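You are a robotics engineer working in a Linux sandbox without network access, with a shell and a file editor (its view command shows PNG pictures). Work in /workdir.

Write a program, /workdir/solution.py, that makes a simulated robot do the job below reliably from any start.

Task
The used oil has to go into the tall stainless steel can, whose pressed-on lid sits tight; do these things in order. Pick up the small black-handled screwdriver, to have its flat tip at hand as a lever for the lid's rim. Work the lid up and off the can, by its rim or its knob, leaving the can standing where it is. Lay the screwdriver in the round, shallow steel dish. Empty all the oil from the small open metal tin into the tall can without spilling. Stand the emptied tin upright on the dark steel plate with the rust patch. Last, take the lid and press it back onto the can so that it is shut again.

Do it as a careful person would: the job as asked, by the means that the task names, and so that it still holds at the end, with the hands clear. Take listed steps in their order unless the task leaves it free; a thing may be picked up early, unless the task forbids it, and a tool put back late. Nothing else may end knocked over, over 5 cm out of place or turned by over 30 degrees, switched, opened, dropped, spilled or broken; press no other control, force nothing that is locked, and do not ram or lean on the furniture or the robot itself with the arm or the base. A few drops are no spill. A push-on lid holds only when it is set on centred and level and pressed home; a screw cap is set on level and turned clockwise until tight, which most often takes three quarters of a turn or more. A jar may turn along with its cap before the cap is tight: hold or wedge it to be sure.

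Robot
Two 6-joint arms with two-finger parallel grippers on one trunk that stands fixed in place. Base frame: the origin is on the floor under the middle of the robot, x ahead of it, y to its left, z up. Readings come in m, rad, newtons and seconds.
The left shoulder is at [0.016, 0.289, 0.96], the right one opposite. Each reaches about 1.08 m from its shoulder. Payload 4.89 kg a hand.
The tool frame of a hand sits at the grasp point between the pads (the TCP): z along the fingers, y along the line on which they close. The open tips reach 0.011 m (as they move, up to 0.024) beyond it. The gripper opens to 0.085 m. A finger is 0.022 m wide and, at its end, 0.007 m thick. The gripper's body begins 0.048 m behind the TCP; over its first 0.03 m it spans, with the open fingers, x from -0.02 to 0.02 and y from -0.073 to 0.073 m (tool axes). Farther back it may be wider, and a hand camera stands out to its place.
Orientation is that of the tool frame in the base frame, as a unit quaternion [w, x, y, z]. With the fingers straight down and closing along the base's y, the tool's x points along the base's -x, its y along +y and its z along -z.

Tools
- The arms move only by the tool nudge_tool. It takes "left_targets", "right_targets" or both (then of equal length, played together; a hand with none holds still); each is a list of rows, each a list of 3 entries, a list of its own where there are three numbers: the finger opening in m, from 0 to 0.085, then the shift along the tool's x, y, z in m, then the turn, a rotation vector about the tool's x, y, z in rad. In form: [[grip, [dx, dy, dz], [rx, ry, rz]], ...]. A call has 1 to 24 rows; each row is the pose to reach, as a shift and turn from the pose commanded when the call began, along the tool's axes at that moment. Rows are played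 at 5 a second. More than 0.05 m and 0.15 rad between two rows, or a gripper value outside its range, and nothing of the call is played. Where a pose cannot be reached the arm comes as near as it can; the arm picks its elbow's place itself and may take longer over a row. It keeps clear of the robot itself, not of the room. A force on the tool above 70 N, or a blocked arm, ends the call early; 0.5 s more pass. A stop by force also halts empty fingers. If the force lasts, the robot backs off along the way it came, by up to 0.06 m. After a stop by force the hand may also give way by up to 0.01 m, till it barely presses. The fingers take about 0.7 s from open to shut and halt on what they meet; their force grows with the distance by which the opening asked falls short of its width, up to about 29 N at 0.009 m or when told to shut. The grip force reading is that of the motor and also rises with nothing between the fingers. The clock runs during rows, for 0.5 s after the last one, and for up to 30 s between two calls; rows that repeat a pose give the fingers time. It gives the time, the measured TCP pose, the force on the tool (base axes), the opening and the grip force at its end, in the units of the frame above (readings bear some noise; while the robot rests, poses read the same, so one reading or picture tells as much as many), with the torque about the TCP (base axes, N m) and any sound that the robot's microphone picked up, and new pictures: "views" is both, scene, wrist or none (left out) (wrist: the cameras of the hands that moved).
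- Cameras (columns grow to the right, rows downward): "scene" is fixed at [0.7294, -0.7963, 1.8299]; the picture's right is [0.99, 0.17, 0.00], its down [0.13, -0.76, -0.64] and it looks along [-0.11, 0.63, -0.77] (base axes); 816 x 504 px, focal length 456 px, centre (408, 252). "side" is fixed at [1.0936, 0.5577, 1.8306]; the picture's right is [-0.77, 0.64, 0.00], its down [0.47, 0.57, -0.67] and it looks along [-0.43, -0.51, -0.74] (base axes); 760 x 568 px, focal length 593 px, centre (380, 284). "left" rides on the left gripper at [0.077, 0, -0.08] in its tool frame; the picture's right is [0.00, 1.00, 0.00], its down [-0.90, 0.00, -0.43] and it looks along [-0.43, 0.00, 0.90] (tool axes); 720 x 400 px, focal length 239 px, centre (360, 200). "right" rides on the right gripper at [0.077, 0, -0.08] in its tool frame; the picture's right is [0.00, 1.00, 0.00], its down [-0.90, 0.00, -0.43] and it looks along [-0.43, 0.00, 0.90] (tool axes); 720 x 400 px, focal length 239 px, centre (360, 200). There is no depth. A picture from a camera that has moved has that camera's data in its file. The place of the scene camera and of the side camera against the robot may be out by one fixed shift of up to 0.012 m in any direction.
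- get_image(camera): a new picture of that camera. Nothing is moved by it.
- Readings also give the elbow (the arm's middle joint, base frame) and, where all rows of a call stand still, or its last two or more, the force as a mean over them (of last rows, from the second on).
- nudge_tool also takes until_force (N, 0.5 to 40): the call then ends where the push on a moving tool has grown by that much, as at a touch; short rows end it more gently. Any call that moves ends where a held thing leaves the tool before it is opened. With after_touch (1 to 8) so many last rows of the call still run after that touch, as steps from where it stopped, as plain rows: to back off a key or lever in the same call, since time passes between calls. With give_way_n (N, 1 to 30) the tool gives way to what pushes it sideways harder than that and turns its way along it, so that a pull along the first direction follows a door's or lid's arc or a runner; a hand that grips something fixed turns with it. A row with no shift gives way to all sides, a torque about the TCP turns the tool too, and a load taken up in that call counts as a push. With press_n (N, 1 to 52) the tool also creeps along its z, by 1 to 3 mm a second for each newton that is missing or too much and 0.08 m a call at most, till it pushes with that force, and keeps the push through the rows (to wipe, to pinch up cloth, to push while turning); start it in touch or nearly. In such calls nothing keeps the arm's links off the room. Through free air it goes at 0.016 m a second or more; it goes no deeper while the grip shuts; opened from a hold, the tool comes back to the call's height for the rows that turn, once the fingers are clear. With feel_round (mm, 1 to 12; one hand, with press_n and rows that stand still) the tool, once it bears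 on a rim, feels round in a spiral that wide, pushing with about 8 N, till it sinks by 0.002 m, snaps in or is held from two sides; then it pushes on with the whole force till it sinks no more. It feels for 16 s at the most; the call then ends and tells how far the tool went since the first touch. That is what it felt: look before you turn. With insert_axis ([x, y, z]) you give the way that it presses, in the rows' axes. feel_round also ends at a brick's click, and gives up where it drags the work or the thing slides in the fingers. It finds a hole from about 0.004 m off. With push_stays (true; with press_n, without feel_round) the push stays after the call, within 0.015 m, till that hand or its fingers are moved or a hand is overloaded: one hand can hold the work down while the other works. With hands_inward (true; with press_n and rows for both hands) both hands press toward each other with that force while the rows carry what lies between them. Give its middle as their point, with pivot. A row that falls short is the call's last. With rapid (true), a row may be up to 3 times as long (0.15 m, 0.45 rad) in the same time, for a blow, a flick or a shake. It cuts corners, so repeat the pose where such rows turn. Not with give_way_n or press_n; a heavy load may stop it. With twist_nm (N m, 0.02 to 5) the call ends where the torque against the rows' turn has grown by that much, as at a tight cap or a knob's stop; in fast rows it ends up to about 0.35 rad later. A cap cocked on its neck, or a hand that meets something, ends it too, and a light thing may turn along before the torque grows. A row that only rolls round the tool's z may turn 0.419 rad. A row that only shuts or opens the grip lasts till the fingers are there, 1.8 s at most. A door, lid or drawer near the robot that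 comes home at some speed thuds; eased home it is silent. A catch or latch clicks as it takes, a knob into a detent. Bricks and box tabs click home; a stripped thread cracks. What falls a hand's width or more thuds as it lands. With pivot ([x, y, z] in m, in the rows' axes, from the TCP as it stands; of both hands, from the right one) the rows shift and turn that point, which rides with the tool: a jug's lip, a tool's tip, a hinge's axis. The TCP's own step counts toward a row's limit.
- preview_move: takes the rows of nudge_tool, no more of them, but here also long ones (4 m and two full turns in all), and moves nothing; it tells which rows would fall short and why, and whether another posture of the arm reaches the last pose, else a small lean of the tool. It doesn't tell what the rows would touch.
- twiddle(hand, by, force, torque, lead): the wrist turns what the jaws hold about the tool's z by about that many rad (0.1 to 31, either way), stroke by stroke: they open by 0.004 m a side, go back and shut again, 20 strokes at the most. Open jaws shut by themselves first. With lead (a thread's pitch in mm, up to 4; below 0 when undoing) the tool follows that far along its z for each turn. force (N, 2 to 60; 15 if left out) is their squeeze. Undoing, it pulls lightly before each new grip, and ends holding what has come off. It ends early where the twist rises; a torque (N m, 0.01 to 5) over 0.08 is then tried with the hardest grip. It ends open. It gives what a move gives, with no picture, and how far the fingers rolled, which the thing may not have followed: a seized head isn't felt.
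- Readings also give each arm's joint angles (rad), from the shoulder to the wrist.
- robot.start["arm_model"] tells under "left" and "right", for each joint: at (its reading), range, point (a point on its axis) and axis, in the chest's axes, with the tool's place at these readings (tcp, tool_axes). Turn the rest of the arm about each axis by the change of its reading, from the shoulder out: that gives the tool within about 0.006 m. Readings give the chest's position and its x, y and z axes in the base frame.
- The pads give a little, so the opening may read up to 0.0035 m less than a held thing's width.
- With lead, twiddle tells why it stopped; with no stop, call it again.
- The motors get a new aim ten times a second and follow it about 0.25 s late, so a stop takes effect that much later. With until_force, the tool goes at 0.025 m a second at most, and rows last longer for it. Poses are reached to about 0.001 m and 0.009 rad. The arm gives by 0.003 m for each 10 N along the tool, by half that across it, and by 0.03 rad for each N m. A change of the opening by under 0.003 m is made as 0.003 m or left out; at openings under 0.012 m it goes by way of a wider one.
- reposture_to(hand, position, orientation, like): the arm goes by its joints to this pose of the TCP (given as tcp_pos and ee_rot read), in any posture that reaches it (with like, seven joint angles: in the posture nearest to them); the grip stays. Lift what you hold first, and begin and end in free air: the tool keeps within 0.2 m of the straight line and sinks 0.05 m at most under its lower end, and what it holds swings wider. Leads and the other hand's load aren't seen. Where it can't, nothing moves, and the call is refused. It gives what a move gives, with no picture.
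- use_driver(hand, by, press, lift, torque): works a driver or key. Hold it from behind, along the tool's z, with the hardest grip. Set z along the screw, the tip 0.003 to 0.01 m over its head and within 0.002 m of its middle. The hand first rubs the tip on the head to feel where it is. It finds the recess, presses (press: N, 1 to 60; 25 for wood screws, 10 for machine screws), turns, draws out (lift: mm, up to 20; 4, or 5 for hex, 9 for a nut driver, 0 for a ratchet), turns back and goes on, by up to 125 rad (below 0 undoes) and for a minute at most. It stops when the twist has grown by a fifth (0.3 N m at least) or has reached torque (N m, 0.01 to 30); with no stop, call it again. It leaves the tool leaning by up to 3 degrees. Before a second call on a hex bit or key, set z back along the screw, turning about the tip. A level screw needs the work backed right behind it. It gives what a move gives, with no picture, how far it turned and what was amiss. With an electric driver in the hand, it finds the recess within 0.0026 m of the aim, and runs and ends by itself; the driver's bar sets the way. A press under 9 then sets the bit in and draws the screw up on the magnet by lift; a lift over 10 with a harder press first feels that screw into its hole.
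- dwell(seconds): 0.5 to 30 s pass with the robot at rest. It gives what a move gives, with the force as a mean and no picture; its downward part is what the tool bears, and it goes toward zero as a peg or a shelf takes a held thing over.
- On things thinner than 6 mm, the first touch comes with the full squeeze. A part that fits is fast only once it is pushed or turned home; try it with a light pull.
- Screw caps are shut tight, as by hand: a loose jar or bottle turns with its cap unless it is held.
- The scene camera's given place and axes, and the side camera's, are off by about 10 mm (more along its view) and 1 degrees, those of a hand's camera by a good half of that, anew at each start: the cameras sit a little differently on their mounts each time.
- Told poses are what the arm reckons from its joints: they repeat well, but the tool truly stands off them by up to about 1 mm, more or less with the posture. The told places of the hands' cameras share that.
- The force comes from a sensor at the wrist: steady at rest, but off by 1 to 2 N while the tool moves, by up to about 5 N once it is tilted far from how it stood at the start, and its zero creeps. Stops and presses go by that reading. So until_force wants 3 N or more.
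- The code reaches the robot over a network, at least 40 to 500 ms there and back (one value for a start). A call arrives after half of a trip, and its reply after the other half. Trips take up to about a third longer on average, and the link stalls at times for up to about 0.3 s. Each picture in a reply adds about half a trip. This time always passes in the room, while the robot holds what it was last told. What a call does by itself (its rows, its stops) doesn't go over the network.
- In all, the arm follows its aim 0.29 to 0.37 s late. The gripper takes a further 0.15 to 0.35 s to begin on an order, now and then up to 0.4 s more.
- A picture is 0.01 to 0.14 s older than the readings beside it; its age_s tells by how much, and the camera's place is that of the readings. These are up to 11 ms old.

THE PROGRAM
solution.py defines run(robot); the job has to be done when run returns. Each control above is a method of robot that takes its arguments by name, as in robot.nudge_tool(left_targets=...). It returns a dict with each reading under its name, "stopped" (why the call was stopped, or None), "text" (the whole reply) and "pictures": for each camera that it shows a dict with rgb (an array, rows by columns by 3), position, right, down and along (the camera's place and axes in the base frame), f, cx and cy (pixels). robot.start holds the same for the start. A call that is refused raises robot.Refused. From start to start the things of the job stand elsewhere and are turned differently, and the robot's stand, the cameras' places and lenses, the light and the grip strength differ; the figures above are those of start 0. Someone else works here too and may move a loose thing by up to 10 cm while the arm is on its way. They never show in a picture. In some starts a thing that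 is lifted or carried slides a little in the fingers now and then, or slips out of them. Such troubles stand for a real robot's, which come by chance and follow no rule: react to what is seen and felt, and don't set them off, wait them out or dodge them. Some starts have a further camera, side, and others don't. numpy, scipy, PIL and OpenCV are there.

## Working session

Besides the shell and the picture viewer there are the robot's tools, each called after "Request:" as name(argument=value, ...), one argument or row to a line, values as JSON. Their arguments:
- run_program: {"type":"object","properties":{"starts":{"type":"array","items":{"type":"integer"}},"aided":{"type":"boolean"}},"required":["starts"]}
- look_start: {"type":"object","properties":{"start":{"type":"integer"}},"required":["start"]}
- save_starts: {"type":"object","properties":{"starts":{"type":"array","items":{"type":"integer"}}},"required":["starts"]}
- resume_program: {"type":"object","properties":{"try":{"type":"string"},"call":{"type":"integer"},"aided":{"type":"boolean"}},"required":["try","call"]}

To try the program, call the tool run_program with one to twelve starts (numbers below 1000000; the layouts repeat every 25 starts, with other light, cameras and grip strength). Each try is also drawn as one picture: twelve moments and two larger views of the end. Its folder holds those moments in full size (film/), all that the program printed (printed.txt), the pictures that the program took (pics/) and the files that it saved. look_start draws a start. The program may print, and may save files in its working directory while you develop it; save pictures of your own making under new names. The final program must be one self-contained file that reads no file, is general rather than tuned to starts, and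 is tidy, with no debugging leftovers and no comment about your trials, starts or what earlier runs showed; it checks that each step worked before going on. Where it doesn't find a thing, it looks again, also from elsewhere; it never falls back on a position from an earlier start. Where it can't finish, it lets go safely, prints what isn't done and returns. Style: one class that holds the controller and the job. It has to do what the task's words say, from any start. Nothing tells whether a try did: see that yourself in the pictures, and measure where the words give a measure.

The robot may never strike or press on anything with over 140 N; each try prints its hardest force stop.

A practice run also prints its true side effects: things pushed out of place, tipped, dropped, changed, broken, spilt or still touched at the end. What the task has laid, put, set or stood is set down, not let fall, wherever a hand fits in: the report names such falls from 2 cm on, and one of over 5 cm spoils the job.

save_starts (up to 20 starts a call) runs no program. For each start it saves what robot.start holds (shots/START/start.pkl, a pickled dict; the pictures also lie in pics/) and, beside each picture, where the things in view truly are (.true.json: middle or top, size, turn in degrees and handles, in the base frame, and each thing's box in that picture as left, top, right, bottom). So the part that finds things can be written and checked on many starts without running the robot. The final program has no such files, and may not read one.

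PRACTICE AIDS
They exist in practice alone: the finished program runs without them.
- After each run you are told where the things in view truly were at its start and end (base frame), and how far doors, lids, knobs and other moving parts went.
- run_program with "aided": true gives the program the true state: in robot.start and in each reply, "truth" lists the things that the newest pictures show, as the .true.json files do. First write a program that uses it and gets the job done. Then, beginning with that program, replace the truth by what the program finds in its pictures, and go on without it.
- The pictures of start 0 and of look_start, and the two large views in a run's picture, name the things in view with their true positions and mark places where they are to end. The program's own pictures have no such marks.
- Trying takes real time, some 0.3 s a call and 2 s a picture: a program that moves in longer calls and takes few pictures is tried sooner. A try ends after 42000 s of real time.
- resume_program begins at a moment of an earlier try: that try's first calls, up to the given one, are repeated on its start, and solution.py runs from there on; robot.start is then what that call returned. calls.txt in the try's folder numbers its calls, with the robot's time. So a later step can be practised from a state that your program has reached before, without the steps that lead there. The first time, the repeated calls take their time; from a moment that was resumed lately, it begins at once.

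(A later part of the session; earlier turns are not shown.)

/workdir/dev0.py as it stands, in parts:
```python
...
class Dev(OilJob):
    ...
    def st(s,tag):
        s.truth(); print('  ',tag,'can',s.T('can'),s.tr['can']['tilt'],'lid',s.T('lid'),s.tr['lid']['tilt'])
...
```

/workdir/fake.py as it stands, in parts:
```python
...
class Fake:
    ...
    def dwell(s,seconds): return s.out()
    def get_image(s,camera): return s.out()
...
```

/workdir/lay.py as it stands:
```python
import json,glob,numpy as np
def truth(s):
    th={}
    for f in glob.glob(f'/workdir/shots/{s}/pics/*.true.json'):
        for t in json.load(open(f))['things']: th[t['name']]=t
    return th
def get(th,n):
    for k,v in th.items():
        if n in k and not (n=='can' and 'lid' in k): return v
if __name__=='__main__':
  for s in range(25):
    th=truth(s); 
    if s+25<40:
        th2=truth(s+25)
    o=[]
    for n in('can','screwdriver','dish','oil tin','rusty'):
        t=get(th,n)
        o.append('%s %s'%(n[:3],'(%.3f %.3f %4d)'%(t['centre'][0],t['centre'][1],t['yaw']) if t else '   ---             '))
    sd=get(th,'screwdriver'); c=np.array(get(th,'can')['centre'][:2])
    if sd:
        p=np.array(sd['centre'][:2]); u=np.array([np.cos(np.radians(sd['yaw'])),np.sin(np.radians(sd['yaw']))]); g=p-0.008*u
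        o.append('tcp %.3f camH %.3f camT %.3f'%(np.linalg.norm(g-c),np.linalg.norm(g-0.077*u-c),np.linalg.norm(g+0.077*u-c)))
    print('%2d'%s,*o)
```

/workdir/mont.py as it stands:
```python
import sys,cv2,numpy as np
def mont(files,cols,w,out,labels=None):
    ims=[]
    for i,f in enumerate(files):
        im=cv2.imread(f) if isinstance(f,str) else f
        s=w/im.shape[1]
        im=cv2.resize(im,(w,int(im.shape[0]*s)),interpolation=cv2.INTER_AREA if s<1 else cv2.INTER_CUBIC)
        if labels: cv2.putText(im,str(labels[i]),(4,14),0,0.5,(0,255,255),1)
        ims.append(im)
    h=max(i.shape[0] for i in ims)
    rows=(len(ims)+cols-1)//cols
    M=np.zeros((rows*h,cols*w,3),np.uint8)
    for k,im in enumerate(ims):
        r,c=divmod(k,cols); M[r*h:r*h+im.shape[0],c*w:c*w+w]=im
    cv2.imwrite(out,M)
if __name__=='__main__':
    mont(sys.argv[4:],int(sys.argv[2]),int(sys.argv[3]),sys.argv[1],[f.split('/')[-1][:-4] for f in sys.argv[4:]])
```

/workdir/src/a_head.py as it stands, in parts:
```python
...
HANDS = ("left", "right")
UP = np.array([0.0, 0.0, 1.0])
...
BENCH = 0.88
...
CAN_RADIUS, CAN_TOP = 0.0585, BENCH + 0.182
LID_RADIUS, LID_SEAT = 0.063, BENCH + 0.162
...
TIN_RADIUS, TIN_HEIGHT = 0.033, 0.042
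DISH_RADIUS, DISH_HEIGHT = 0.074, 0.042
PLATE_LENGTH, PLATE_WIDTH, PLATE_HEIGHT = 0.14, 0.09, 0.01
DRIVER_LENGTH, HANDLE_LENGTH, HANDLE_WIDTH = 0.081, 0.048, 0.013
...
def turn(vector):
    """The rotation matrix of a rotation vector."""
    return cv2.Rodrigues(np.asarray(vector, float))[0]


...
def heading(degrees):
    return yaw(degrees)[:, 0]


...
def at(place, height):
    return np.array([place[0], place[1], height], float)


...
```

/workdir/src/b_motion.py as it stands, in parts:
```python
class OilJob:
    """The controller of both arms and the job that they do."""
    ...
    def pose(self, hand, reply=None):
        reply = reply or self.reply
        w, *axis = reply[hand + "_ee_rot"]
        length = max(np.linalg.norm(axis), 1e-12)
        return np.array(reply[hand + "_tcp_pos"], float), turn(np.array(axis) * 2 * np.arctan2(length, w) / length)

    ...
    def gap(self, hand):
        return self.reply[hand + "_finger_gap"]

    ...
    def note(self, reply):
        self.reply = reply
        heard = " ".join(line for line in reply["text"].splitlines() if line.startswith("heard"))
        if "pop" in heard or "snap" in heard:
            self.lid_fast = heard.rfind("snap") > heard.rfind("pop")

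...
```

```bash
cd /workdir && cat > src/c_vision.py <<'E'

    # ------------------------------------------------------------------ pictures

    def look(self, hand):
        """A picture from the camera of a hand at rest, with all that is needed to measure in it."""
        self.note(self.robot.dwell(seconds=0.5))
        return self.view(hand, self.robot.get_image(camera=hand)["pictures"][hand], self.pose(hand), self.gap(hand))

    @staticmethod
    def view(hand, picture, tool, gap):
        rgb = np.asarray(picture["rgb"], np.float32)
        return {"hand": hand, "rgb": rgb, "grey": rgb.mean(axis=2), "tool": tool, "gap": gap, "f": picture["f"],
                "eye": np.array(picture["position"], float), "middle": np.array([picture["cx"], picture["cy"]]) - 0.5,
                "frame": np.array([picture[axis] for axis in ("right", "down", "along")], float).T}

    def camera(self, view, mount=None):
        """Place, axes and focal length of a view's camera, corrected for how it sits on the hand."""
        mount = self.mount[view["hand"]] if mount is None else mount
        return view["eye"] + view["frame"] @ mount[:3], view["frame"] @ turn(mount[3:6]), view["f"] * (1 + mount[6])

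    def project(self, view, points):
        eye, frame, focal = self.camera(view)
        local = (points - eye) @ frame
        return (local[..., :2] * focal / np.maximum(local[..., 2:], 1e-3) + view["middle"]).astype(np.float32)

    def back_project(self, view, pixels, height, mount=None):
        """Where the rays through these pixels meet a level plane."""
        eye, frame, focal = self.camera(view, mount)
        rays = (pixels - view["middle"]) / focal @ frame[:, :2].T + frame[:, 2]
        return eye + rays * (height - eye[2]) / np.minimum(rays[..., 2:], -1e-3)

    def unhidden(self, view):
        """1 where the hand's own fingers leave the picture free."""
        place, axes = view["tool"]
        half = view["gap"] / 2
        reach = 0.025 - 0.014 * (view["gap"] / 0.085) ** 2
        pad = [(0.012, half, half + 0.009, reach), (0.012, half, half + 0.016, -0.027)]
        link = [(0.019, half - 0.012, half + 0.02, -0.022), (0.02, 0.0, half + 0.04, -0.06)]
        palm = [(0.035, 0.0, 0.045, -0.05), (0.035, 0.0, 0.045, -0.08)]
        free = np.ones(view["grey"].shape, np.uint8)
        for side, part in itertools.product((-1, 1), (pad, link, palm)):
            corners = np.array([[x, side * y, z] for wide, *ys, z in part for x in (-wide, wide) for y in ys])
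            cv2.fillConvexPoly(free, cv2.convexHull(self.project(view, corners @ axes.T + place)).astype(np.int32), 0)
        free[[0, -1]] = free[:, [0, -1]] = 0
        return cv2.erode(free, np.ones((7, 7), np.uint8)).astype(np.float32)

    def sample(self, view, points, layer="grey"):
        """What the picture shows at a grid of points, and which of them can be seen."""
        pixels = self.project(view, points)
        return (cv2.remap(view[layer], pixels, None, cv2.INTER_LINEAR, borderMode=cv2.BORDER_REPLICATE),
                cv2.remap(self.unhidden(view), pixels, None, cv2.INTER_NEAREST) > 0)

    def calibrate(self, views):
        """Find how a camera sits on its hand: the bench's grain has to agree between all its views."""
        hand, step, half = views[0]["hand"], 0.0015, 14
        points = grid(views[0]["tool"][0] * [0, 0.6, 0] + [0.8, 0, BENCH], (0.27, 0.5), step)
        for search, slack in ((22, 0.003), (6, 0.0008), (3, 0.0004)):
            flats, usable = [], []
            for view in views:
                flat, seen = self.sample(view, points)
                flat = np.log(flat + 10)
                flats.append(cv2.GaussianBlur(flat, (0, 0), 1.0) - cv2.GaussianBlur(flat, (0, 0), 5))
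                sight = self.camera(view)[0] - points
                seen &= sight[..., 2] > 0.5 * np.linalg.norm(sight, axis=2)
                usable.append(cv2.erode(seen.astype(np.uint8), np.ones((2 * half + 1,) * 2, np.uint8)) > 0)
            pairs, edge = [], half + search
            for a, b in itertools.combinations(range(len(views)), 2):
                matches = []
                for i, j in np.argwhere((usable[a] & usable[b])[edge:-edge:20, edge:-edge:20]) * 20 + edge:
                    scores = cv2.matchTemplate(flats[b][i - edge:i + edge + 1, j - edge:j + edge + 1],
                                               flats[a][i - half:i + half + 1, j - half:j + half + 1],
                                               cv2.TM_CCOEFF_NORMED)
                    peak = summit(scores)
                    if peak and scores.max() > 0.7:
                        matches.append((points[i, j], points[i, j] + at(peak[0] - search, 0) * step, peak[1]))
                if matches:
                    here, there, sharpness = map(np.array, zip(*matches))
                    pairs.append((views[a], self.project(views[a], here), views[b], self.project(views[b], there),
                                  sharpness))
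            if sum(len(pair[1]) for pair in pairs) < 40:
                raise RuntimeError(f"the {hand} camera does not see the bench")

            def misfit(mount):
                gaps = [np.einsum("nij,nj->ni", sharpness, (self.back_project(a, in_a, BENCH, mount)
                                                            - self.back_project(b, in_b, BENCH, mount))[:, :2])
                        for a, in_a, b, in_b, sharpness in pairs]
                return np.r_[np.concatenate(gaps).ravel() / slack, mount / 0.02]

            fit = least_squares(misfit, self.mount[hand], loss="cauchy", x_scale=0.01)
            self.mount[hand] = fit.x
            self.debug = (len(fit.fun) // 2, np.median(np.abs(fit.fun)) * slack * 1000)
E
cat >> src/a_head.py <<'E'
def grid(middle, halves, step):
    """Points on a level plane around a middle; the first index runs along x."""
    x, y = (np.arange(-round(half / step), round(half / step) + 1) * step for half in np.broadcast_to(halves, 2))
    return np.stack(np.broadcast_arrays(x[:, None], y, 0.0), axis=2) + middle


def summit(scores):
    """The place of a map's highest point, between its cells, and a matrix for how sharp it is; None at the border."""
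    i, j = np.unravel_index(scores.argmax(), scores.shape)
    if not (0 < i < scores.shape[0] - 1 and 0 < j < scores.shape[1] - 1):
        return None
    near = scores[i - 1:i + 2, j - 1:j + 2].astype(float)
    twist = (near[0, 0] + near[2, 2] - near[0, 2] - near[2, 0]) / 4
    bend = -np.array([[np.diff(near[:, 1], 2)[0], twist], [twist, np.diff(near[1], 2)[0]]])
    values, vectors = np.linalg.eigh(bend)
    if values[0] <= 1e-6:
        return None
    slope = np.array([near[2, 1] - near[0, 1], near[1, 2] - near[1, 0]]) / 2
    return [i, j] + np.linalg.solve(bend, slope).clip(-1, 1), vectors * np.sqrt(values / values[1]) @ vectors.T


E
cat > off.py <<'E'
"offline helpers"
import pickle,glob,numpy as np,cv2,time,types,sys
from lay import truth,get
from mont import mont
np.set_printoptions(precision=4,suppress=True,linewidth=200)
src=''.join(open(f).read() for f in sorted(glob.glob('/workdir/src/*.py')))
open('/workdir/sol_off.py','w').write(src)
from sol_off import *
KEY={'can':'can','lid':'can lid','driver':'screwdriver','dish':'dish','tin':'oil tin','plate':'rusty'}
def job(n):
    r=types.SimpleNamespace(start=pickle.load(open(f'/workdir/shots/{n%25}/start.pkl','rb'))); return OilJob(r)
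def load(d):
    n=int(d.split('start')[-1]); s=job(n); V=[]
    for v in pickle.load(open(d+'/views.pkl','rb')):
        pic=dict(v['pic']); pic['rgb']=cv2.imdecode(pic['rgb'],1); w=s.view(v['hand'],pic,v['pose'],v['gap']); w['truth']=v.get('truth'); w['tag']=v.get('tag'); V.append(w)
    th=truth(n%25); T={k:get(th,v) for k,v in KEY.items()}
    return n,s,V,T
DIRS=sorted(glob.glob('/workdir/runs/02[34]_start*'),key=lambda d:int(d.split('start')[-1]))
def bgr(a): return np.ascontiguousarray(np.clip(a,0,255).astype('u1')[...,::-1]) if a.ndim==3 else cv2.cvtColor(np.clip(a,0,255).astype('u1'),cv2.COLOR_GRAY2BGR)
def cal(d):
    n,s,V,T=load(d)
    try: s.mount=pickle.load(open(d+'/mount.pkl','rb'))
    except FileNotFoundError:
        for h in HANDS: s.calibrate([v for v in V[:10] if v['hand']==h])
        pickle.dump(s.mount,open(d+'/mount.pkl','wb'))
    return n,s,V,T
E
python3 - <<'E'
s=open('/workdir/src/a_head.py').read(); print(repr(s[-900:-700]))
E
cat > t.py <<'E'
from off import *
for d in DIRS:
    n,s,V,T=load(d)
    for h in HANDS:
        t=time.time(); s.calibrate([v for v in V if v['hand']==h]); m=s.mount[h]
        print(n,h[0],(m[:3]*1000).round(1),np.degrees(m[3:6]).round(2),round(m[6],4),s.debug,round(time.time()-t,1))
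E
python3 t.py
```

```text
'n np.broadcast_to(halves, 2))\n    return np.stack(np.broadcast_arrays(x[:, None], y, 0.0), axis=2) + middle\n\n\ndef summit(scores):\n    """The place of a map\'s highest point, between its cells, and a ma'
0 l [-2.3  5.2 -2. ] [-0.76 -0.72 -0.08] 0.0003 (1333, np.float64(0.1931925939281442)) 1.5
0 r [ 1.6 -8.1  3.6] [ 0.24  0.27 -0.07] -0.0002 (1878, np.float64(0.21179585555828215)) 2.0
1 l [ 3.2  1.  -9.1] [ 0.21  0.15 -0.58] 0.0013 (1536, np.float64(0.17133376552749846)) 1.5
1 r [-1.5  1.3  5.7] [-0.51 -0.16  0.39] 0.0005 (1937, np.float64(0.1409916287347768)) 1.9
3 l [-3.3  1.6 -1.9] [ 0.58 -0.1   0.28] 0.002 (1480, np.float64(0.1516166166965982)) 1.5
3 r [ 1.7 -1.6 -3. ] [-0.11 -0.08  0.79] 0.0007 (1841, np.float64(0.27411180852224215)) 1.9
4 l [-5.5 -2.6 -4.6] [ 0.2   0.14 -0.54] 0.0012 (1183, np.float64(0.18512193924154308)) 1.6
4 r [-0.  -4.8 -6.1] [-0.42 -0.15 -0.12] -0.0007 (2135, np.float64(0.19876917842773215)) 2.0
5 l [-6.4 -2.8 -3.4] [ 0.01  0.24 -0.89] 0.0045 (1681, np.float64(0.17406307579065175)) 1.6
5 r [ 2.3 -1.5  4.7] [ 0.16 -0.37  0.52] 0.0009 (1617, np.float64(0.14721878511549905)) 1.9
8 l [-2.9  4.9 -5.9] [ 0.19  0.13 -0.46] 0.0033 (1405, np.float64(0.25091120746865614)) 1.5
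8 r [-5.6  2.9 -0.1] [ 0.49 -0.44 -0.89] 0.0015 (1886, np.float64(0.2213239594770141)) 1.9
11 l [-1.4  3.9  6.9] [-0.24 -0.79 -0.15] 0.0031 (1540, np.float64(0.17752835255383714)) 1.5
11 r [ 6.3 -3.3  5. ] [-0.34 -0.09  0.54] -0.0016 (1699, np.float64(0.2636325050251829)) 1.9
14 l [4.4 2.5 3. ] [-0.28  0.48 -0.12] -0.0029 (1356, np.float64(0.2398668695978267)) 1.5
14 r [ 4.9 -3.6  2.2] [ 0.12  0.33 -0.38] -0.0011 (1826, np.float64(0.2656675503190886)) 1.9
17 l [-0.3  2.8 -7.5] [ 0.12 -0.72 -0.02] 0.0022 (1494, np.float64(0.15626914716452112)) 1.4
17 r [ 0.2 -6.4 16.1] [-0.29  0.39  0.83] -0.0019 (1716, np.float64(0.2031119463845749)) 1.8
19 l [ 1.8 -5.3 -2.4] [ 0.14 -0.39 -0.3 ] 0.0017 (1459, np.float64(0.1465498855958838)) 1.5
19 r [-1.6 -6.9 -0.7] [-0.5   0.01  0.1 ] 0.0024 (1813, np.float64(0.1936059089625925)) 1.8
22 l [-5.6 -7.1 -2.2] [-0.05 -0.41  0.28] 0.0018 (1775, np.float64(0.16829459447795828)) 1.5
22 r [-1.1 -3.7  4.1] [-0.34 -0.01  0.33] 0.0018 (1793, np.float64(0.16888626239969665)) 1.8
```

```bash
cd /workdir && cat > t.py <<'E'
from off import *
import sys
name,z,half=sys.argv[1],float(sys.argv[2]),float(sys.argv[3]); radii=[float(x) for x in sys.argv[4:]]
ims=[];L=[]
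for d in DIRS[::2]:
    n,s,V,T=cal(d); c=at(T[name]['centre'],z); sc=[]
    for k,v in enumerate(V):
        P=grid(c,half,half/130); f,seen=s.sample(v,P,'rgb'); e=s.camera(v)[0]-c
        sc.append((-(seen.mean()*e[2]/np.linalg.norm(e)**2),k,f,seen))
    for _,k,f,seen in sorted(sc,key=lambda x:x[0])[:6]:
        im=bgr(f*(0.6+0.4*seen[...,None]))
        for r in radii:
            for a in range(0,360,15): cv2.circle(im,(int(round(130+r/half*130*np.cos(np.radians(a)))),int(round(130+r/half*130*np.sin(np.radians(a))))),1,(0,255,0),-1)
        ims.append(im); L.append(f'{n}:{k}')
mont(ims,6,261,'v/a.png',L)
E
python3 t.py lid 1.067 0.09 0.06 0.028
```

```text
(no output)
```

View /workdir/v/a.png

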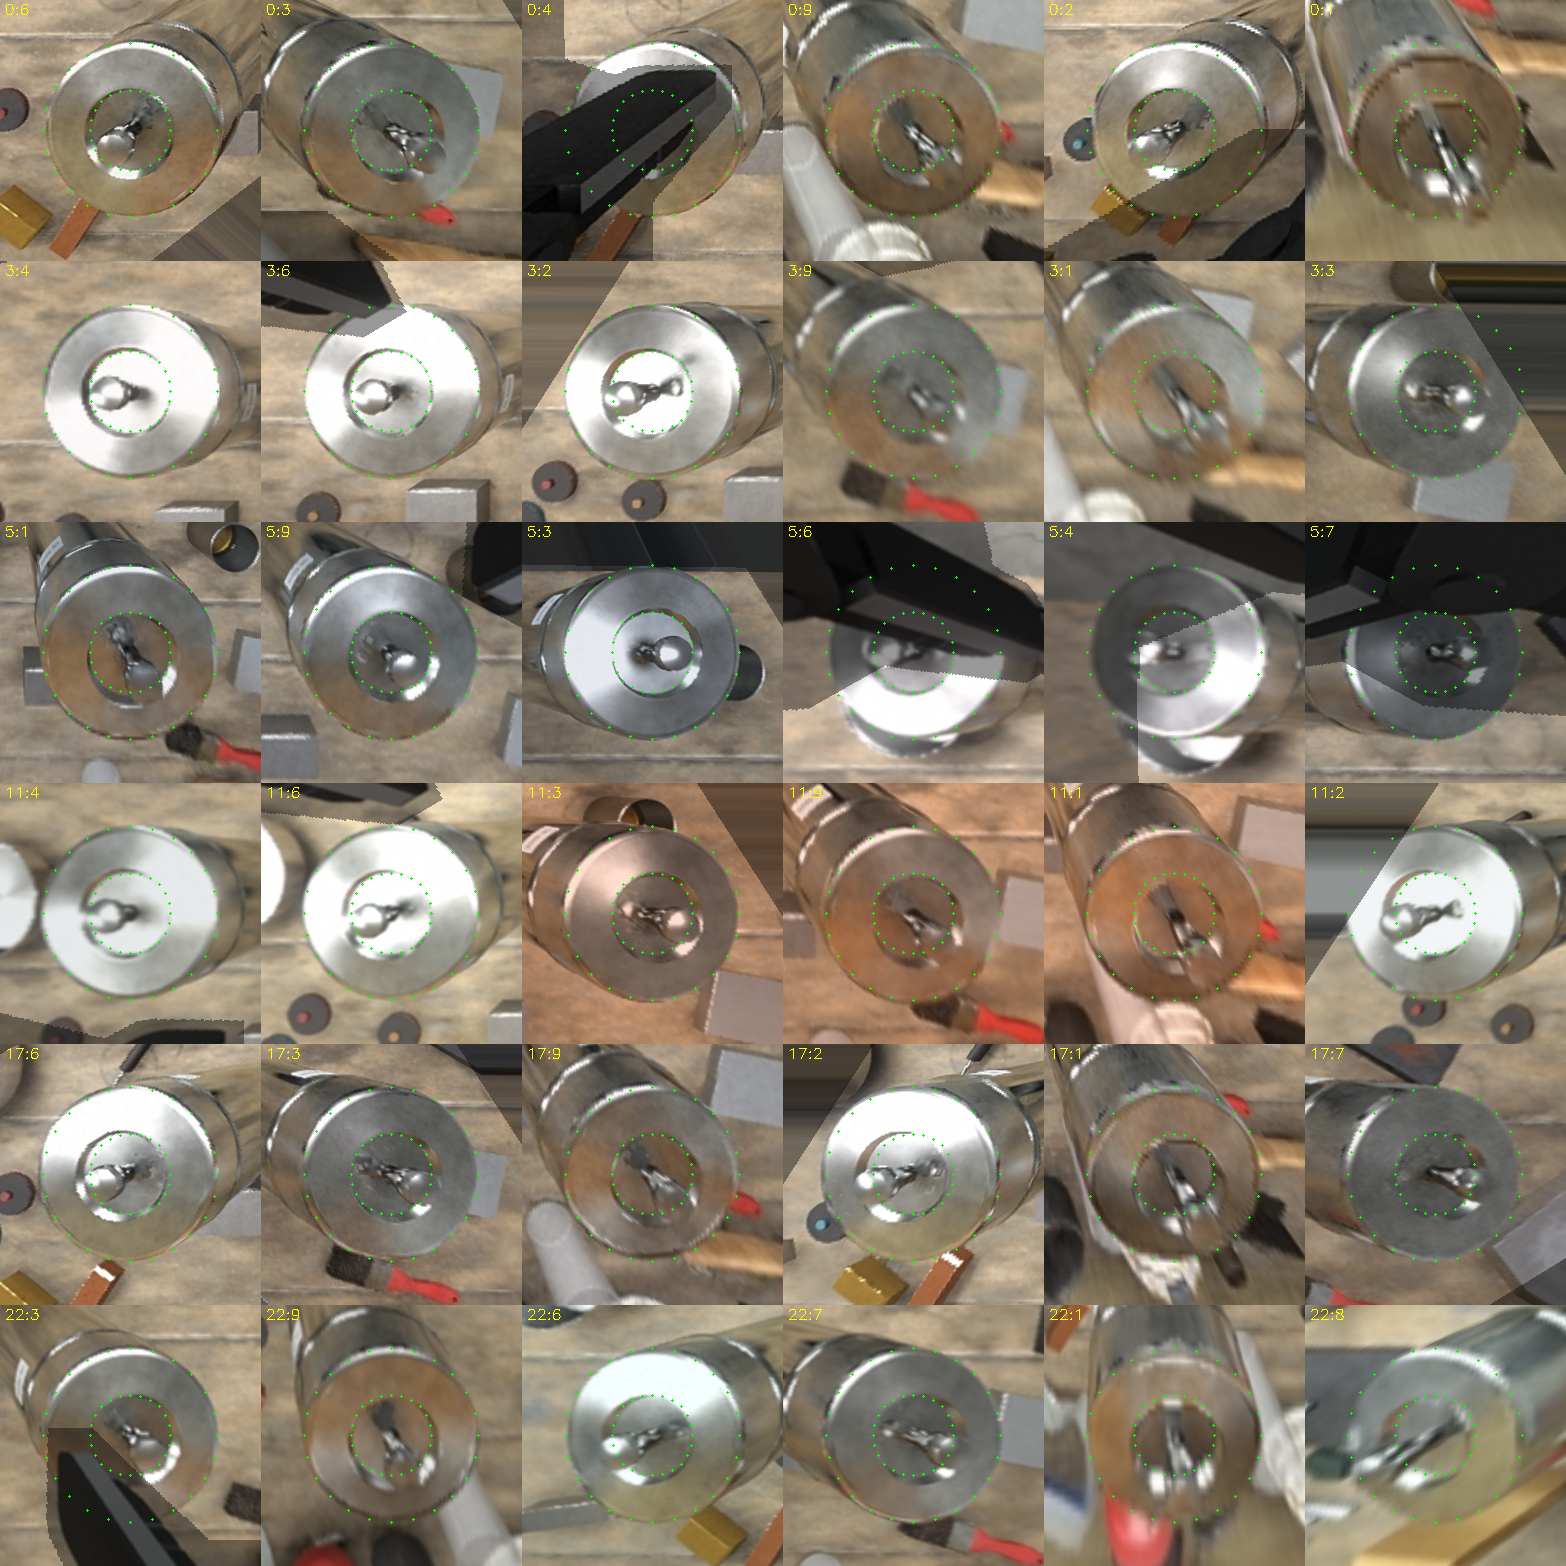

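```bash
cd /workdir && sed -i 's/DIRS\[::2\]/DIRS[int(sys.argv[0]=="x")::4]/' t.py && python3 t.py tin 0.922 0.06 0.033 && cp v/a.png v/b.png && python3 t.py dish 0.922 0.11 0.074 && python3 -c "
import cv2,numpy as np
cv2.imwrite('v/a.png',np.vstack([cv2.imread('v/b.png'),cv2.imread('v/a.png')]))"
```

```text
(no output)
```

View /workdir/v/a.png

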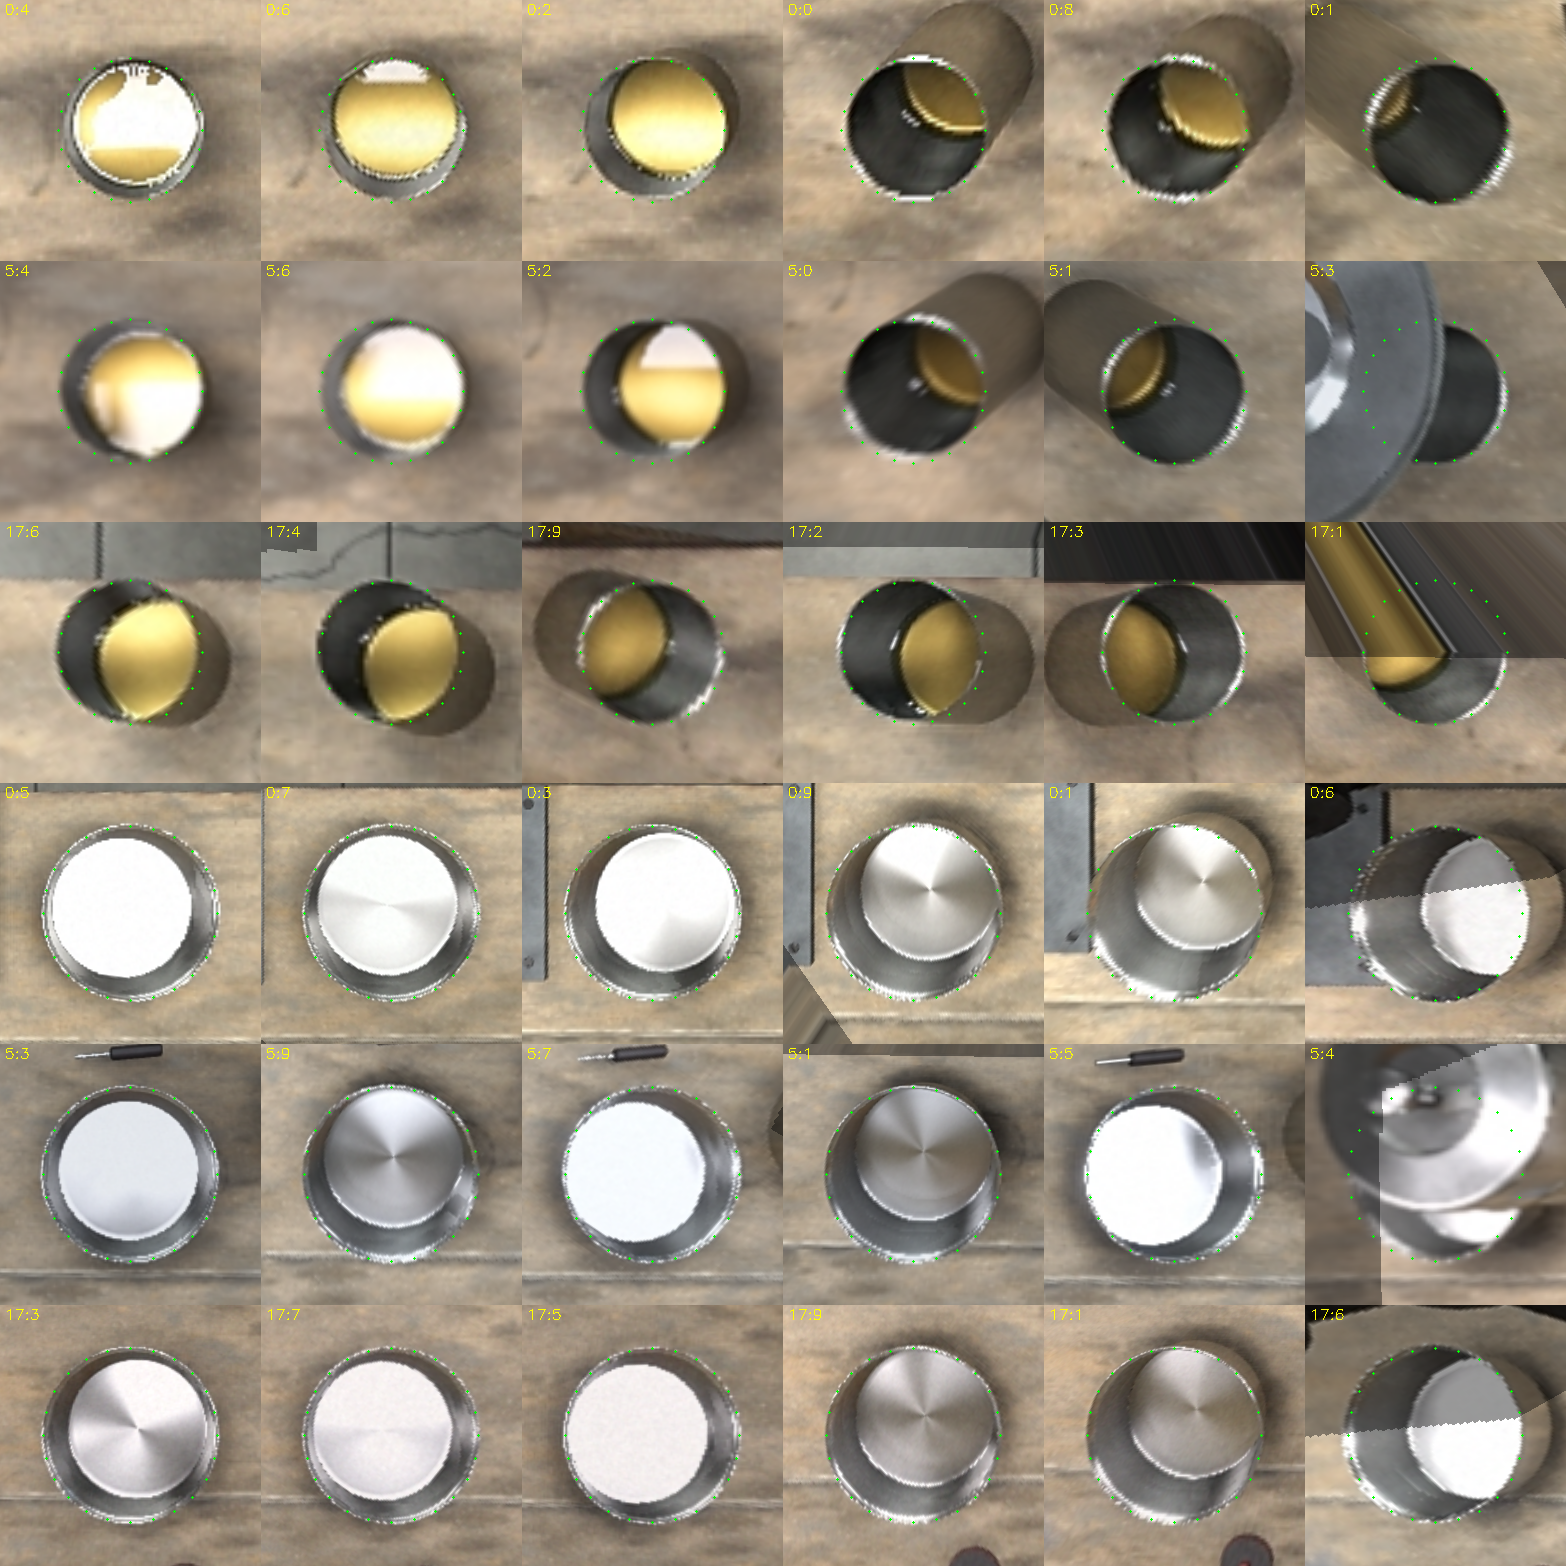

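```bash
cd /workdir && cat > t2.py <<'E'
from off import *
import warnings; warnings.simplefilter('ignore')
ims=[];L=[]
for d in DIRS[:8]:
    n,s,V,T=cal(d); P=grid(np.array([0.76,0,BENCH+0.005]),(0.3,0.76),0.002); st=[]
    can=np.array(T['can']['centre'])
    for v in V:
        f,seen=s.sample(v,P,'rgb'); e=s.camera(v)[0]-P; seen&=e[...,2]>0.45*np.linalg.norm(e,axis=2)
        q=P+e*((1.07-P[...,2])/e[...,2])[...,None]; a=(q-P)[...,:2]; t=np.clip(((can[:2]-P[...,:2])*a).sum(2)/(a*a).sum(2),0,1); seen&=np.linalg.norm(P[...,:2]+a*t[...,None]-can[:2],axis=2)>0.068
        wood=np.median(f[seen&(abs(P[...,0]-0.78)<0.1)&(abs(P[...,1])<0.55)],axis=0)
        st.append(np.where(seen[...,None],f/wood,np.nan))
    m=np.nan_to_num(np.nanmedian(st,axis=0)); ims.append(bgr(m*140)); L.append(n)
mont(ims,2,761,'v/a.png',L)
E
python3 t2.py
```

```text
(no output)
```

View /workdir/v/a.png

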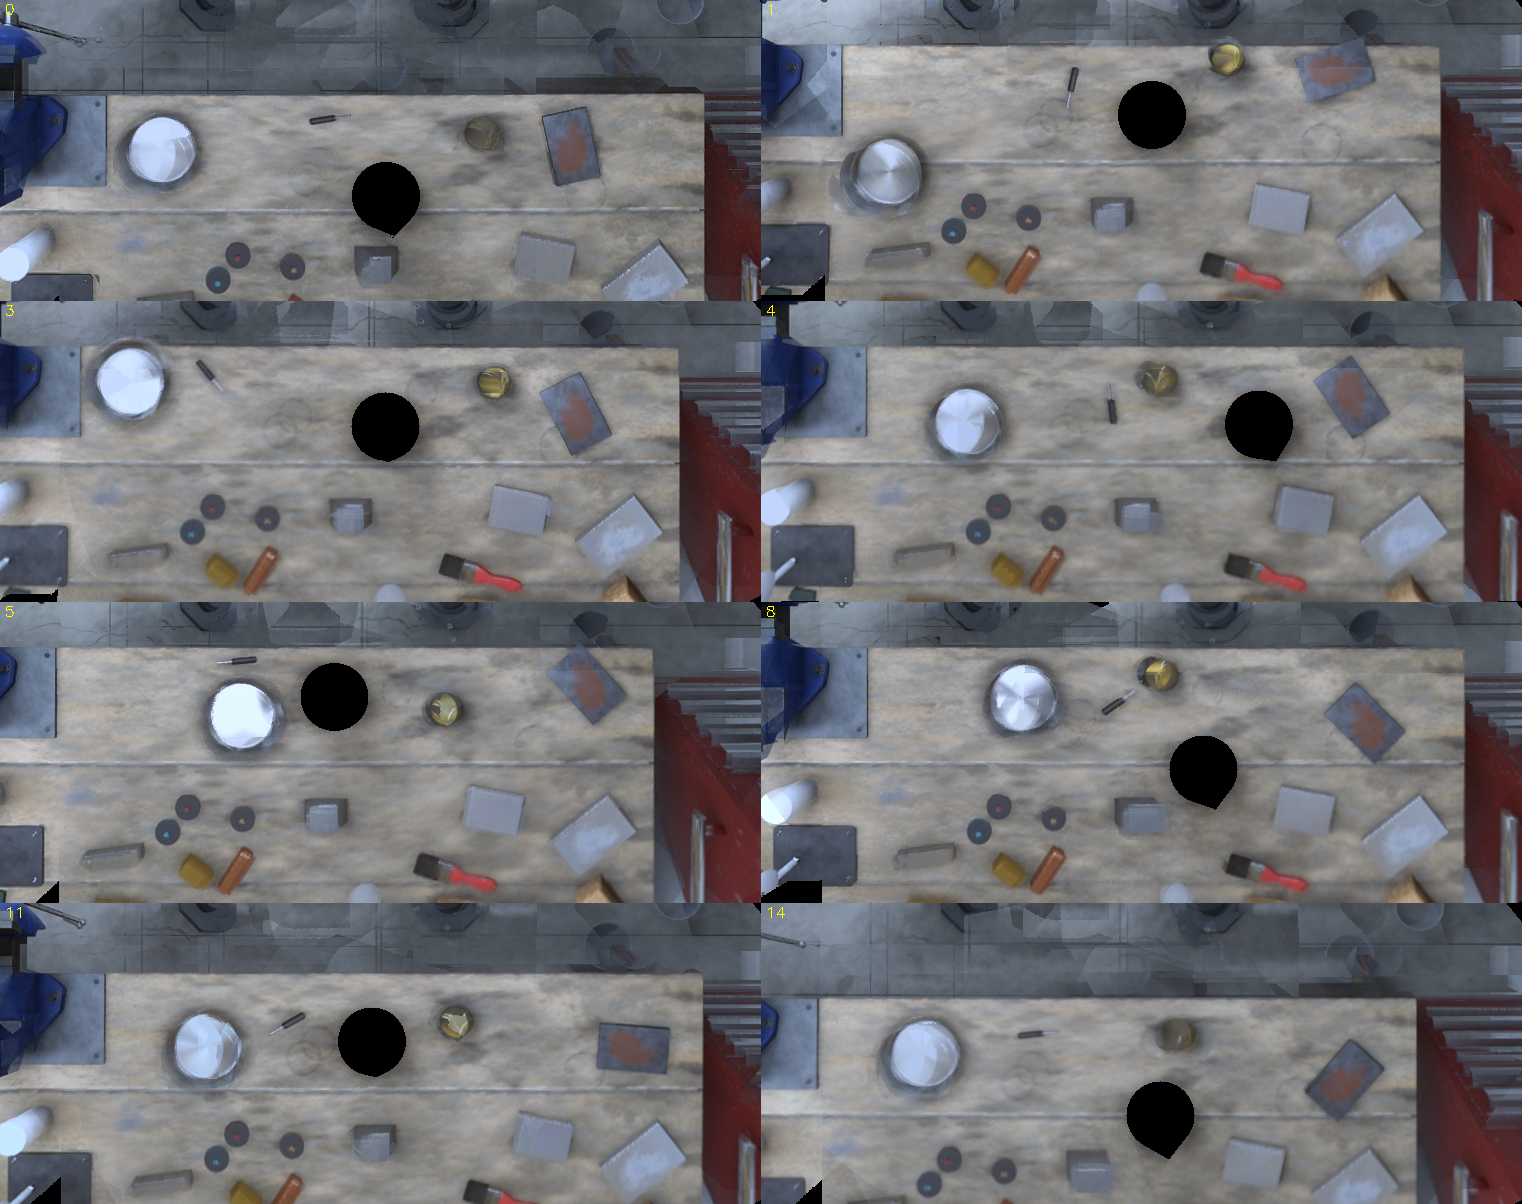

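```bash
cd /workdir && python3 - <<'E'
s=open('src/a_head.py').read()
s+='''def circle(radius):
    """An outline as two rows of complex numbers: its points and its directions."""
    around = np.exp(2j * np.pi * np.arange(720) / 720)
    return np.array([radius * around, 1j * around])


def strokes(*ends):
    """An outline of straight strokes, each from one complex point to another."""
    parts = [(np.linspace(a, b, int(abs(b - a) / 0.0004)), (b - a) / abs(b - a)) for a, b in ends]
    return np.hstack([[points, np.full(len(points), direction)] for points, direction in parts])


def box(length, width):
    corners = [complex(x * length, y * width) / 2 for x, y in ((1, 1), (-1, 1), (-1, -1), (1, -1))]
    return list(zip(corners, corners[1:] + corners[:1]))


# What each thing looks like: outlines at heights over its foot, and the turn after which it looks the same.
SHAPES = {
    "lid": ([(0.025, circle(0.0595)), (0.029, circle(0.030))], 0),
    "can": ([(CAN_TOP - BENCH, circle(0.058))], 0),
    "tin": ([(TIN_HEIGHT, circle(0.0322))], 0),
    "dish": ([(DISH_HEIGHT, circle(0.0735)), (0.0135, circle(0.058))], 0),
    "plate": ([(PLATE_HEIGHT, strokes(*box(PLATE_LENGTH, PLATE_WIDTH)))], 180),
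    "driver": ([(HANDLE_WIDTH / 2, strokes(*box(HANDLE_LENGTH, HANDLE_WIDTH), *(
        (HANDLE_LENGTH / 2 + side, DRIVER_LENGTH - HANDLE_LENGTH / 2 + side) for side in (-0.002j, 0.002j))))], 360)}


'''
open('src/a_head.py','w').write(s)
E
cat > src/d_find.py <<'E'

    # ------------------------------------------------------------------ finding things

    def trust(self, view, points, seen):
        """How much a view tells of these points: nothing behind the fingers or the can, most from close above."""
        sight = self.camera(view)[0] - points
        distance = np.linalg.norm(sight, axis=2)
        if "can" in self.places and points[0, 0, 2] < LID_SEAT:
            to_can = (self.places["can"] - points)[..., :2]
            along = sight[..., :2] * ((CAN_TOP + 0.01 - points[..., 2:]) / np.maximum(sight[..., 2:], 0.01))
            share = ((to_can * along).sum(axis=2) / (along ** 2).sum(axis=2).clip(1e-9)).clip(0, 1)
            seen = seen & (np.linalg.norm(to_can - along * share[..., None], axis=2) > LID_RADIUS + 0.003)
        return seen * (sight[..., 2] / distance - 0.3).clip(0) / distance ** 2

    def edges(self, views, points, step):
        """Edges that lie in the plane of these points, as doubled directions, and where any view saw it."""
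        total, weights = 0, 0
        for view in views:
            flat, seen = self.sample(view, points, "rgb")
            flat = cv2.GaussianBlur(np.log(flat + 20), (0, 0), max(0.7, 0.0007 / step))
            along_x, along_y = np.gradient(flat, step, axis=(0, 1))
            slopes = along_y - 1j * along_x
            weight = self.trust(view, points, seen)
            strength = (np.abs(slopes) ** 2).mean(axis=2)
            total = total + weight * (slopes ** 2).mean(axis=2) / (strength + (30 + 0.03 / step) ** 2)
            weights = weights + weight
        return total / np.maximum(weights, 1e-6), (weights > 0).astype(float)

    def colours(self, views, points):
        """The logarithm of the colours in a plane against the bench's wood, as most views have them."""
        layers = []
        for view in views:
            flat, seen = self.sample(view, points, "rgb")
            near = grid(at(view["eye"], BENCH), 0.4, 0.01)
            around, shown = self.sample(view, near, "rgb")
            around = np.log(around[shown] + 10)
            warm = around[around[:, 0] - around[:, 2] > np.median(around[:, 0] - around[:, 2])]
            layers.append(np.where(self.trust(view, points, seen)[..., None] > 0.5,
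                                   np.log(flat + 10) - np.median(warm, axis=0), np.inf))
        layers = np.sort(layers, axis=0)
        count = np.isfinite(layers).sum(axis=0, keepdims=True)
        middle = sum(np.take_along_axis(layers, index, 0)[0] for index in ((count - 1).clip(0) // 2, count // 2)) / 2
        return np.where(count[0] > 0, middle, 0).astype(np.float32), count[0, ..., 0] > 0

    def match(self, name, views, middle, halves, step, turns):
        """The best place and turn for a thing's outlines on a grid, and how well they lie on edges there."""
        outlines = SHAPES[name][0]
        rim = int(max(np.abs(outline[0]).max() for _, outline in outlines) / step) + 2
        points = grid(middle, np.add(halves, rim * step), step)
        fields = [self.edges(views, points + UP * height, step) for height, _ in outlines]
        likely = np.ones(points.shape[:2])
        if name in ("driver", "plate") and step > 0.001:
            red, green, blue = np.moveaxis(self.colours(views, points + UP * outlines[0][0])[0], 2, 0)
            likely = (cv2.GaussianBlur(-green, (0, 0), 0.003 / step) / 0.6 if name == "driver" else
                      cv2.GaussianBlur(red - green, (0, 0), 0.012 / step) / 0.15).clip(0, 1)
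        found = (middle, 0.0, 0.0)
        for degrees in turns:
            spin, scores, shown = np.exp(1j * np.radians(degrees)), 0, 0
            for (_, (outline, directions)), (field, seen) in zip(outlines, fields):
                cells = tuple(np.round(part / step).astype(int) + rim for part in ((outline * spin).real,
                                                                                   (outline * spin).imag))
                kernel = np.zeros((2 * rim + 1,) * 2, complex)
                np.add.at(kernel, cells, (directions * spin) ** 2 / len(outline) / len(outlines))
                scores += cv2.filter2D(field.real, -1, kernel.real) + cv2.filter2D(field.imag, -1, kernel.imag)
                shown += cv2.filter2D(seen, -1, np.abs(kernel))
            scores = (scores * likely / np.maximum(shown, 0.7))[rim:-rim, rim:-rim]
            if scores.max() > found[2]:
                peak = summit(scores)
                cell = peak[0] if peak else np.unravel_index(scores.argmax(), scores.shape)
                found = (points[rim, rim] + at(cell, 0) * step, float(degrees), scores.max())
                self.debug = scores
        return found

    def locate(self, name, views, middle, halves):
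        """A thing's foot and turn near a middle that lies at its foot's height, and how sure that is."""
        period = SHAPES[name][1]
        place, degrees, score = self.match(name, views, middle, halves, 0.002, range(0, max(period, 1), 6))
        place, degrees, _ = self.match(name, views, place, 0.004, 0.0005,
                                       degrees + np.arange(-5, 5.1) if period else [0])
        return place, degrees, score
E
cat > t.py <<'E'
from off import *
for d in DIRS:
    n,s,V,T=cal(d); o=[]; t=time.time()
    for name in ('lid','dish','tin','plate','driver'):
        z=LID_SEAT if name=='lid' else BENCH
        p,a,sc=s.locate(name,V,np.array([0.74,0,z]),(0.22,0.68))
        if name=='lid': s.places['can']=p
        c=np.array(T[name]['centre']); da=(a-T[name]['yaw']+90)%180-90
        if name=='driver': c=c-heading(T[name]['yaw'])*0.0165; da=(a-T[name]['yaw']+180)%360-180
        s.match(name,V,np.array([0.74,0,z]),(0.22,0.68),0.002,[a]); m=s.debug.copy(); i,j=np.unravel_index(m.argmax(),m.shape); cv2.circle(m,(int(j),int(i)),20,0,-1)
        o.append('%s (%4.1f %4.1f%s) %.2f/%.2f'%(name,*((p-c)[:2]*1000),' %3d'%da if SHAPES[name][1] else '',sc,m.max()))
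    print('%2d'%n,*o,round(time.time()-t))
E
python3 t.py
```

```text
 0 lid (-0.2  2.5) 0.36/0.26 dish (-5.3 -2.7) 0.32/0.16 tin (-0.3  1.4) 0.60/0.19 plate (-1.1  1.1   0) 0.46/0.13 driver (-179.6 -562.7 -24) 0.53/0.35 12
 1 lid (-1.6  0.7) 0.36/0.22 dish ( 2.1 -1.8) 0.35/0.16 tin (-0.5  1.2) 0.62/0.25 plate (-0.1  0.1   0) 0.32/0.06 driver ( 1.4  0.5   0) 0.59/0.34 12
 3 lid (-1.0  0.4) 0.40/0.21 dish ( 2.3  3.2) 0.32/0.12 tin ( 0.4  0.8) 0.58/0.20 plate ( 0.5  0.3   0) 0.40/0.18 driver (-0.2  0.3  -1) 0.54/0.17 11
 4 lid (-1.2 -3.3) 0.43/0.22 dish (-4.6 -3.7) 0.31/0.12 tin (-0.2 -1.6) 0.66/0.29 plate (-0.3 -2.1   0) 0.38/0.10 driver (-0.6 -1.3   0) 0.47/0.45 11
 5 lid (-0.0  0.8) 0.43/0.22 dish (-4.7 -2.0) 0.35/0.10 tin (-0.4  0.1) 0.64/0.18 plate (-1.1 -1.3   0) 0.43/0.13 driver (-0.2 -0.4   0) 0.65/0.33 11
 8 lid ( 0.2  1.8) 0.39/0.26 dish ( 4.0  0.6) 0.35/0.13 tin ( 0.7  0.3) 0.67/0.30 plate (-1.4 -2.2   0) 0.40/0.16 driver (-0.8 -0.9   0) 0.44/0.26 10
11 lid (-1.5 -0.4) 0.35/0.18 dish (-5.1 -2.5) 0.31/0.12 tin ( 0.7 -1.1) 0.57/0.26 plate (-0.5 -2.2   0) 0.53/0.18 driver ( 1.2 -1.1  -1) 0.54/0.15 11
14 lid ( 2.8 -0.2) 0.28/0.20 dish (-5.2  2.6) 0.30/0.11 tin ( 0.9  1.0) 0.64/0.16 plate (-0.5 -1.6   0) 0.42/0.13 driver (-77.7 743.8 -180) 0.42/0.39 11
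17 lid (-2.4 -2.2) 0.31/0.22 dish (-5.7 -0.5) 0.34/0.14 tin (-0.6 -2.0) 0.72/0.18 plate (-0.4 -1.5   0) 0.40/0.11 driver (-0.4 -0.6   1) 0.59/0.38 11
19 lid (-0.7  2.7) 0.37/0.20 dish (-6.0  0.3) 0.29/0.15 tin ( 0.4  1.3) 0.64/0.24 plate (-0.9 -1.7  -1) 0.49/0.21 driver ( 0.3  0.4   0) 0.52/0.34 10
22 lid ( 1.1  2.0) 0.33/0.18 dish ( 4.6 -3.1) 0.32/0.11 tin ( 0.4  1.6) 0.65/0.20 plate (-1.4  0.8   0) 0.32/0.14 driver (-0.3  0.6   0) 0.58/0.27 11
```

```bash
cd /workdir && cat > t2.py <<'E'
from off import *
out=[]
for name,zs,rs in (('lid',np.arange(1.036,1.09,0.001),np.arange(0.005,0.07,0.0005)),('dish',np.arange(0.878,0.932,0.001),np.arange(0.02,0.085,0.0005)),('tin',np.arange(0.878,0.932,0.001),np.arange(0.005,0.07,0.0005))):
    M=np.zeros((len(zs),len(rs))); th=np.arange(90)*2*np.pi/90
    for d in DIRS[::2]:
        n,s,V,T=cal(d); c=np.array(T[name]['centre'])
        if name!='lid': s.places['can']=at(T['can']['centre'],BENCH)
        Z=zs[:,None,None]; R=rs[None,:,None]
        P=np.stack(np.broadcast_arrays(c[0]+R*np.cos(th),c[1]+R*np.sin(th),Z),-1).reshape(len(zs)*len(rs),90,3)
        tot=0;W=0
        for v in V:
            g=cv2.GaussianBlur(np.log(v['rgb']+20),(0,0),0.7); gy,gx=np.gradient(g,axis=(0,1)); sl=gy-1j*gx; F=(sl**2).mean(2)/((abs(sl)**2).mean(2)+0.07**2)
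            a=s.project(v,P); t=s.project(v,P+0.001*np.c_[-np.sin(th),np.cos(th),0*th])-a; t=t[...,0]+1j*t[...,1]; t/=abs(t)+1e-9
            f=cv2.remap(F.real.astype('f4'),a,None,1)+1j*cv2.remap(F.imag.astype('f4'),a,None,1); seen=cv2.remap(s.unhidden(v),a,None,0)>0
            w=s.trust(v,P,seen); tot=tot+w*(f*np.conj(t**2)).real; W=W+w
        M+=(tot.sum(1)/W.sum(1)).reshape(M.shape)/len(DIRS[::2])
    from scipy.ndimage import maximum_filter
    for i,j in np.argwhere((maximum_filter(M,5)==M)&(M>0.2)): print(name,round(zs[i],4),round(rs[j],4),M[i,j].round(2))
    out.append(cv2.applyColorMap(cv2.resize(np.clip(M[::-1]*350,0,255).astype('u1'),None,fx=4,fy=8,interpolation=0),cv2.COLORMAP_JET))
mont(out,3,520,'v/a.png')
E
python3 t2.py
```

```text
lid 1.04 0.062 0.31
lid 1.067 0.0605 0.5
lid 1.068 0.028 0.33
lid 1.07 0.031 0.36
lid 1.08 0.0075 0.24
lid 1.083 0.0105 0.33
dish 0.893 0.0635 0.72
dish 0.916 0.0715 0.52
dish 0.921 0.076 0.46
dish 0.923 0.073 0.43
tin 0.882 0.0325 0.53
tin 0.889 0.03 0.46
tin 0.923 0.032 0.65
```

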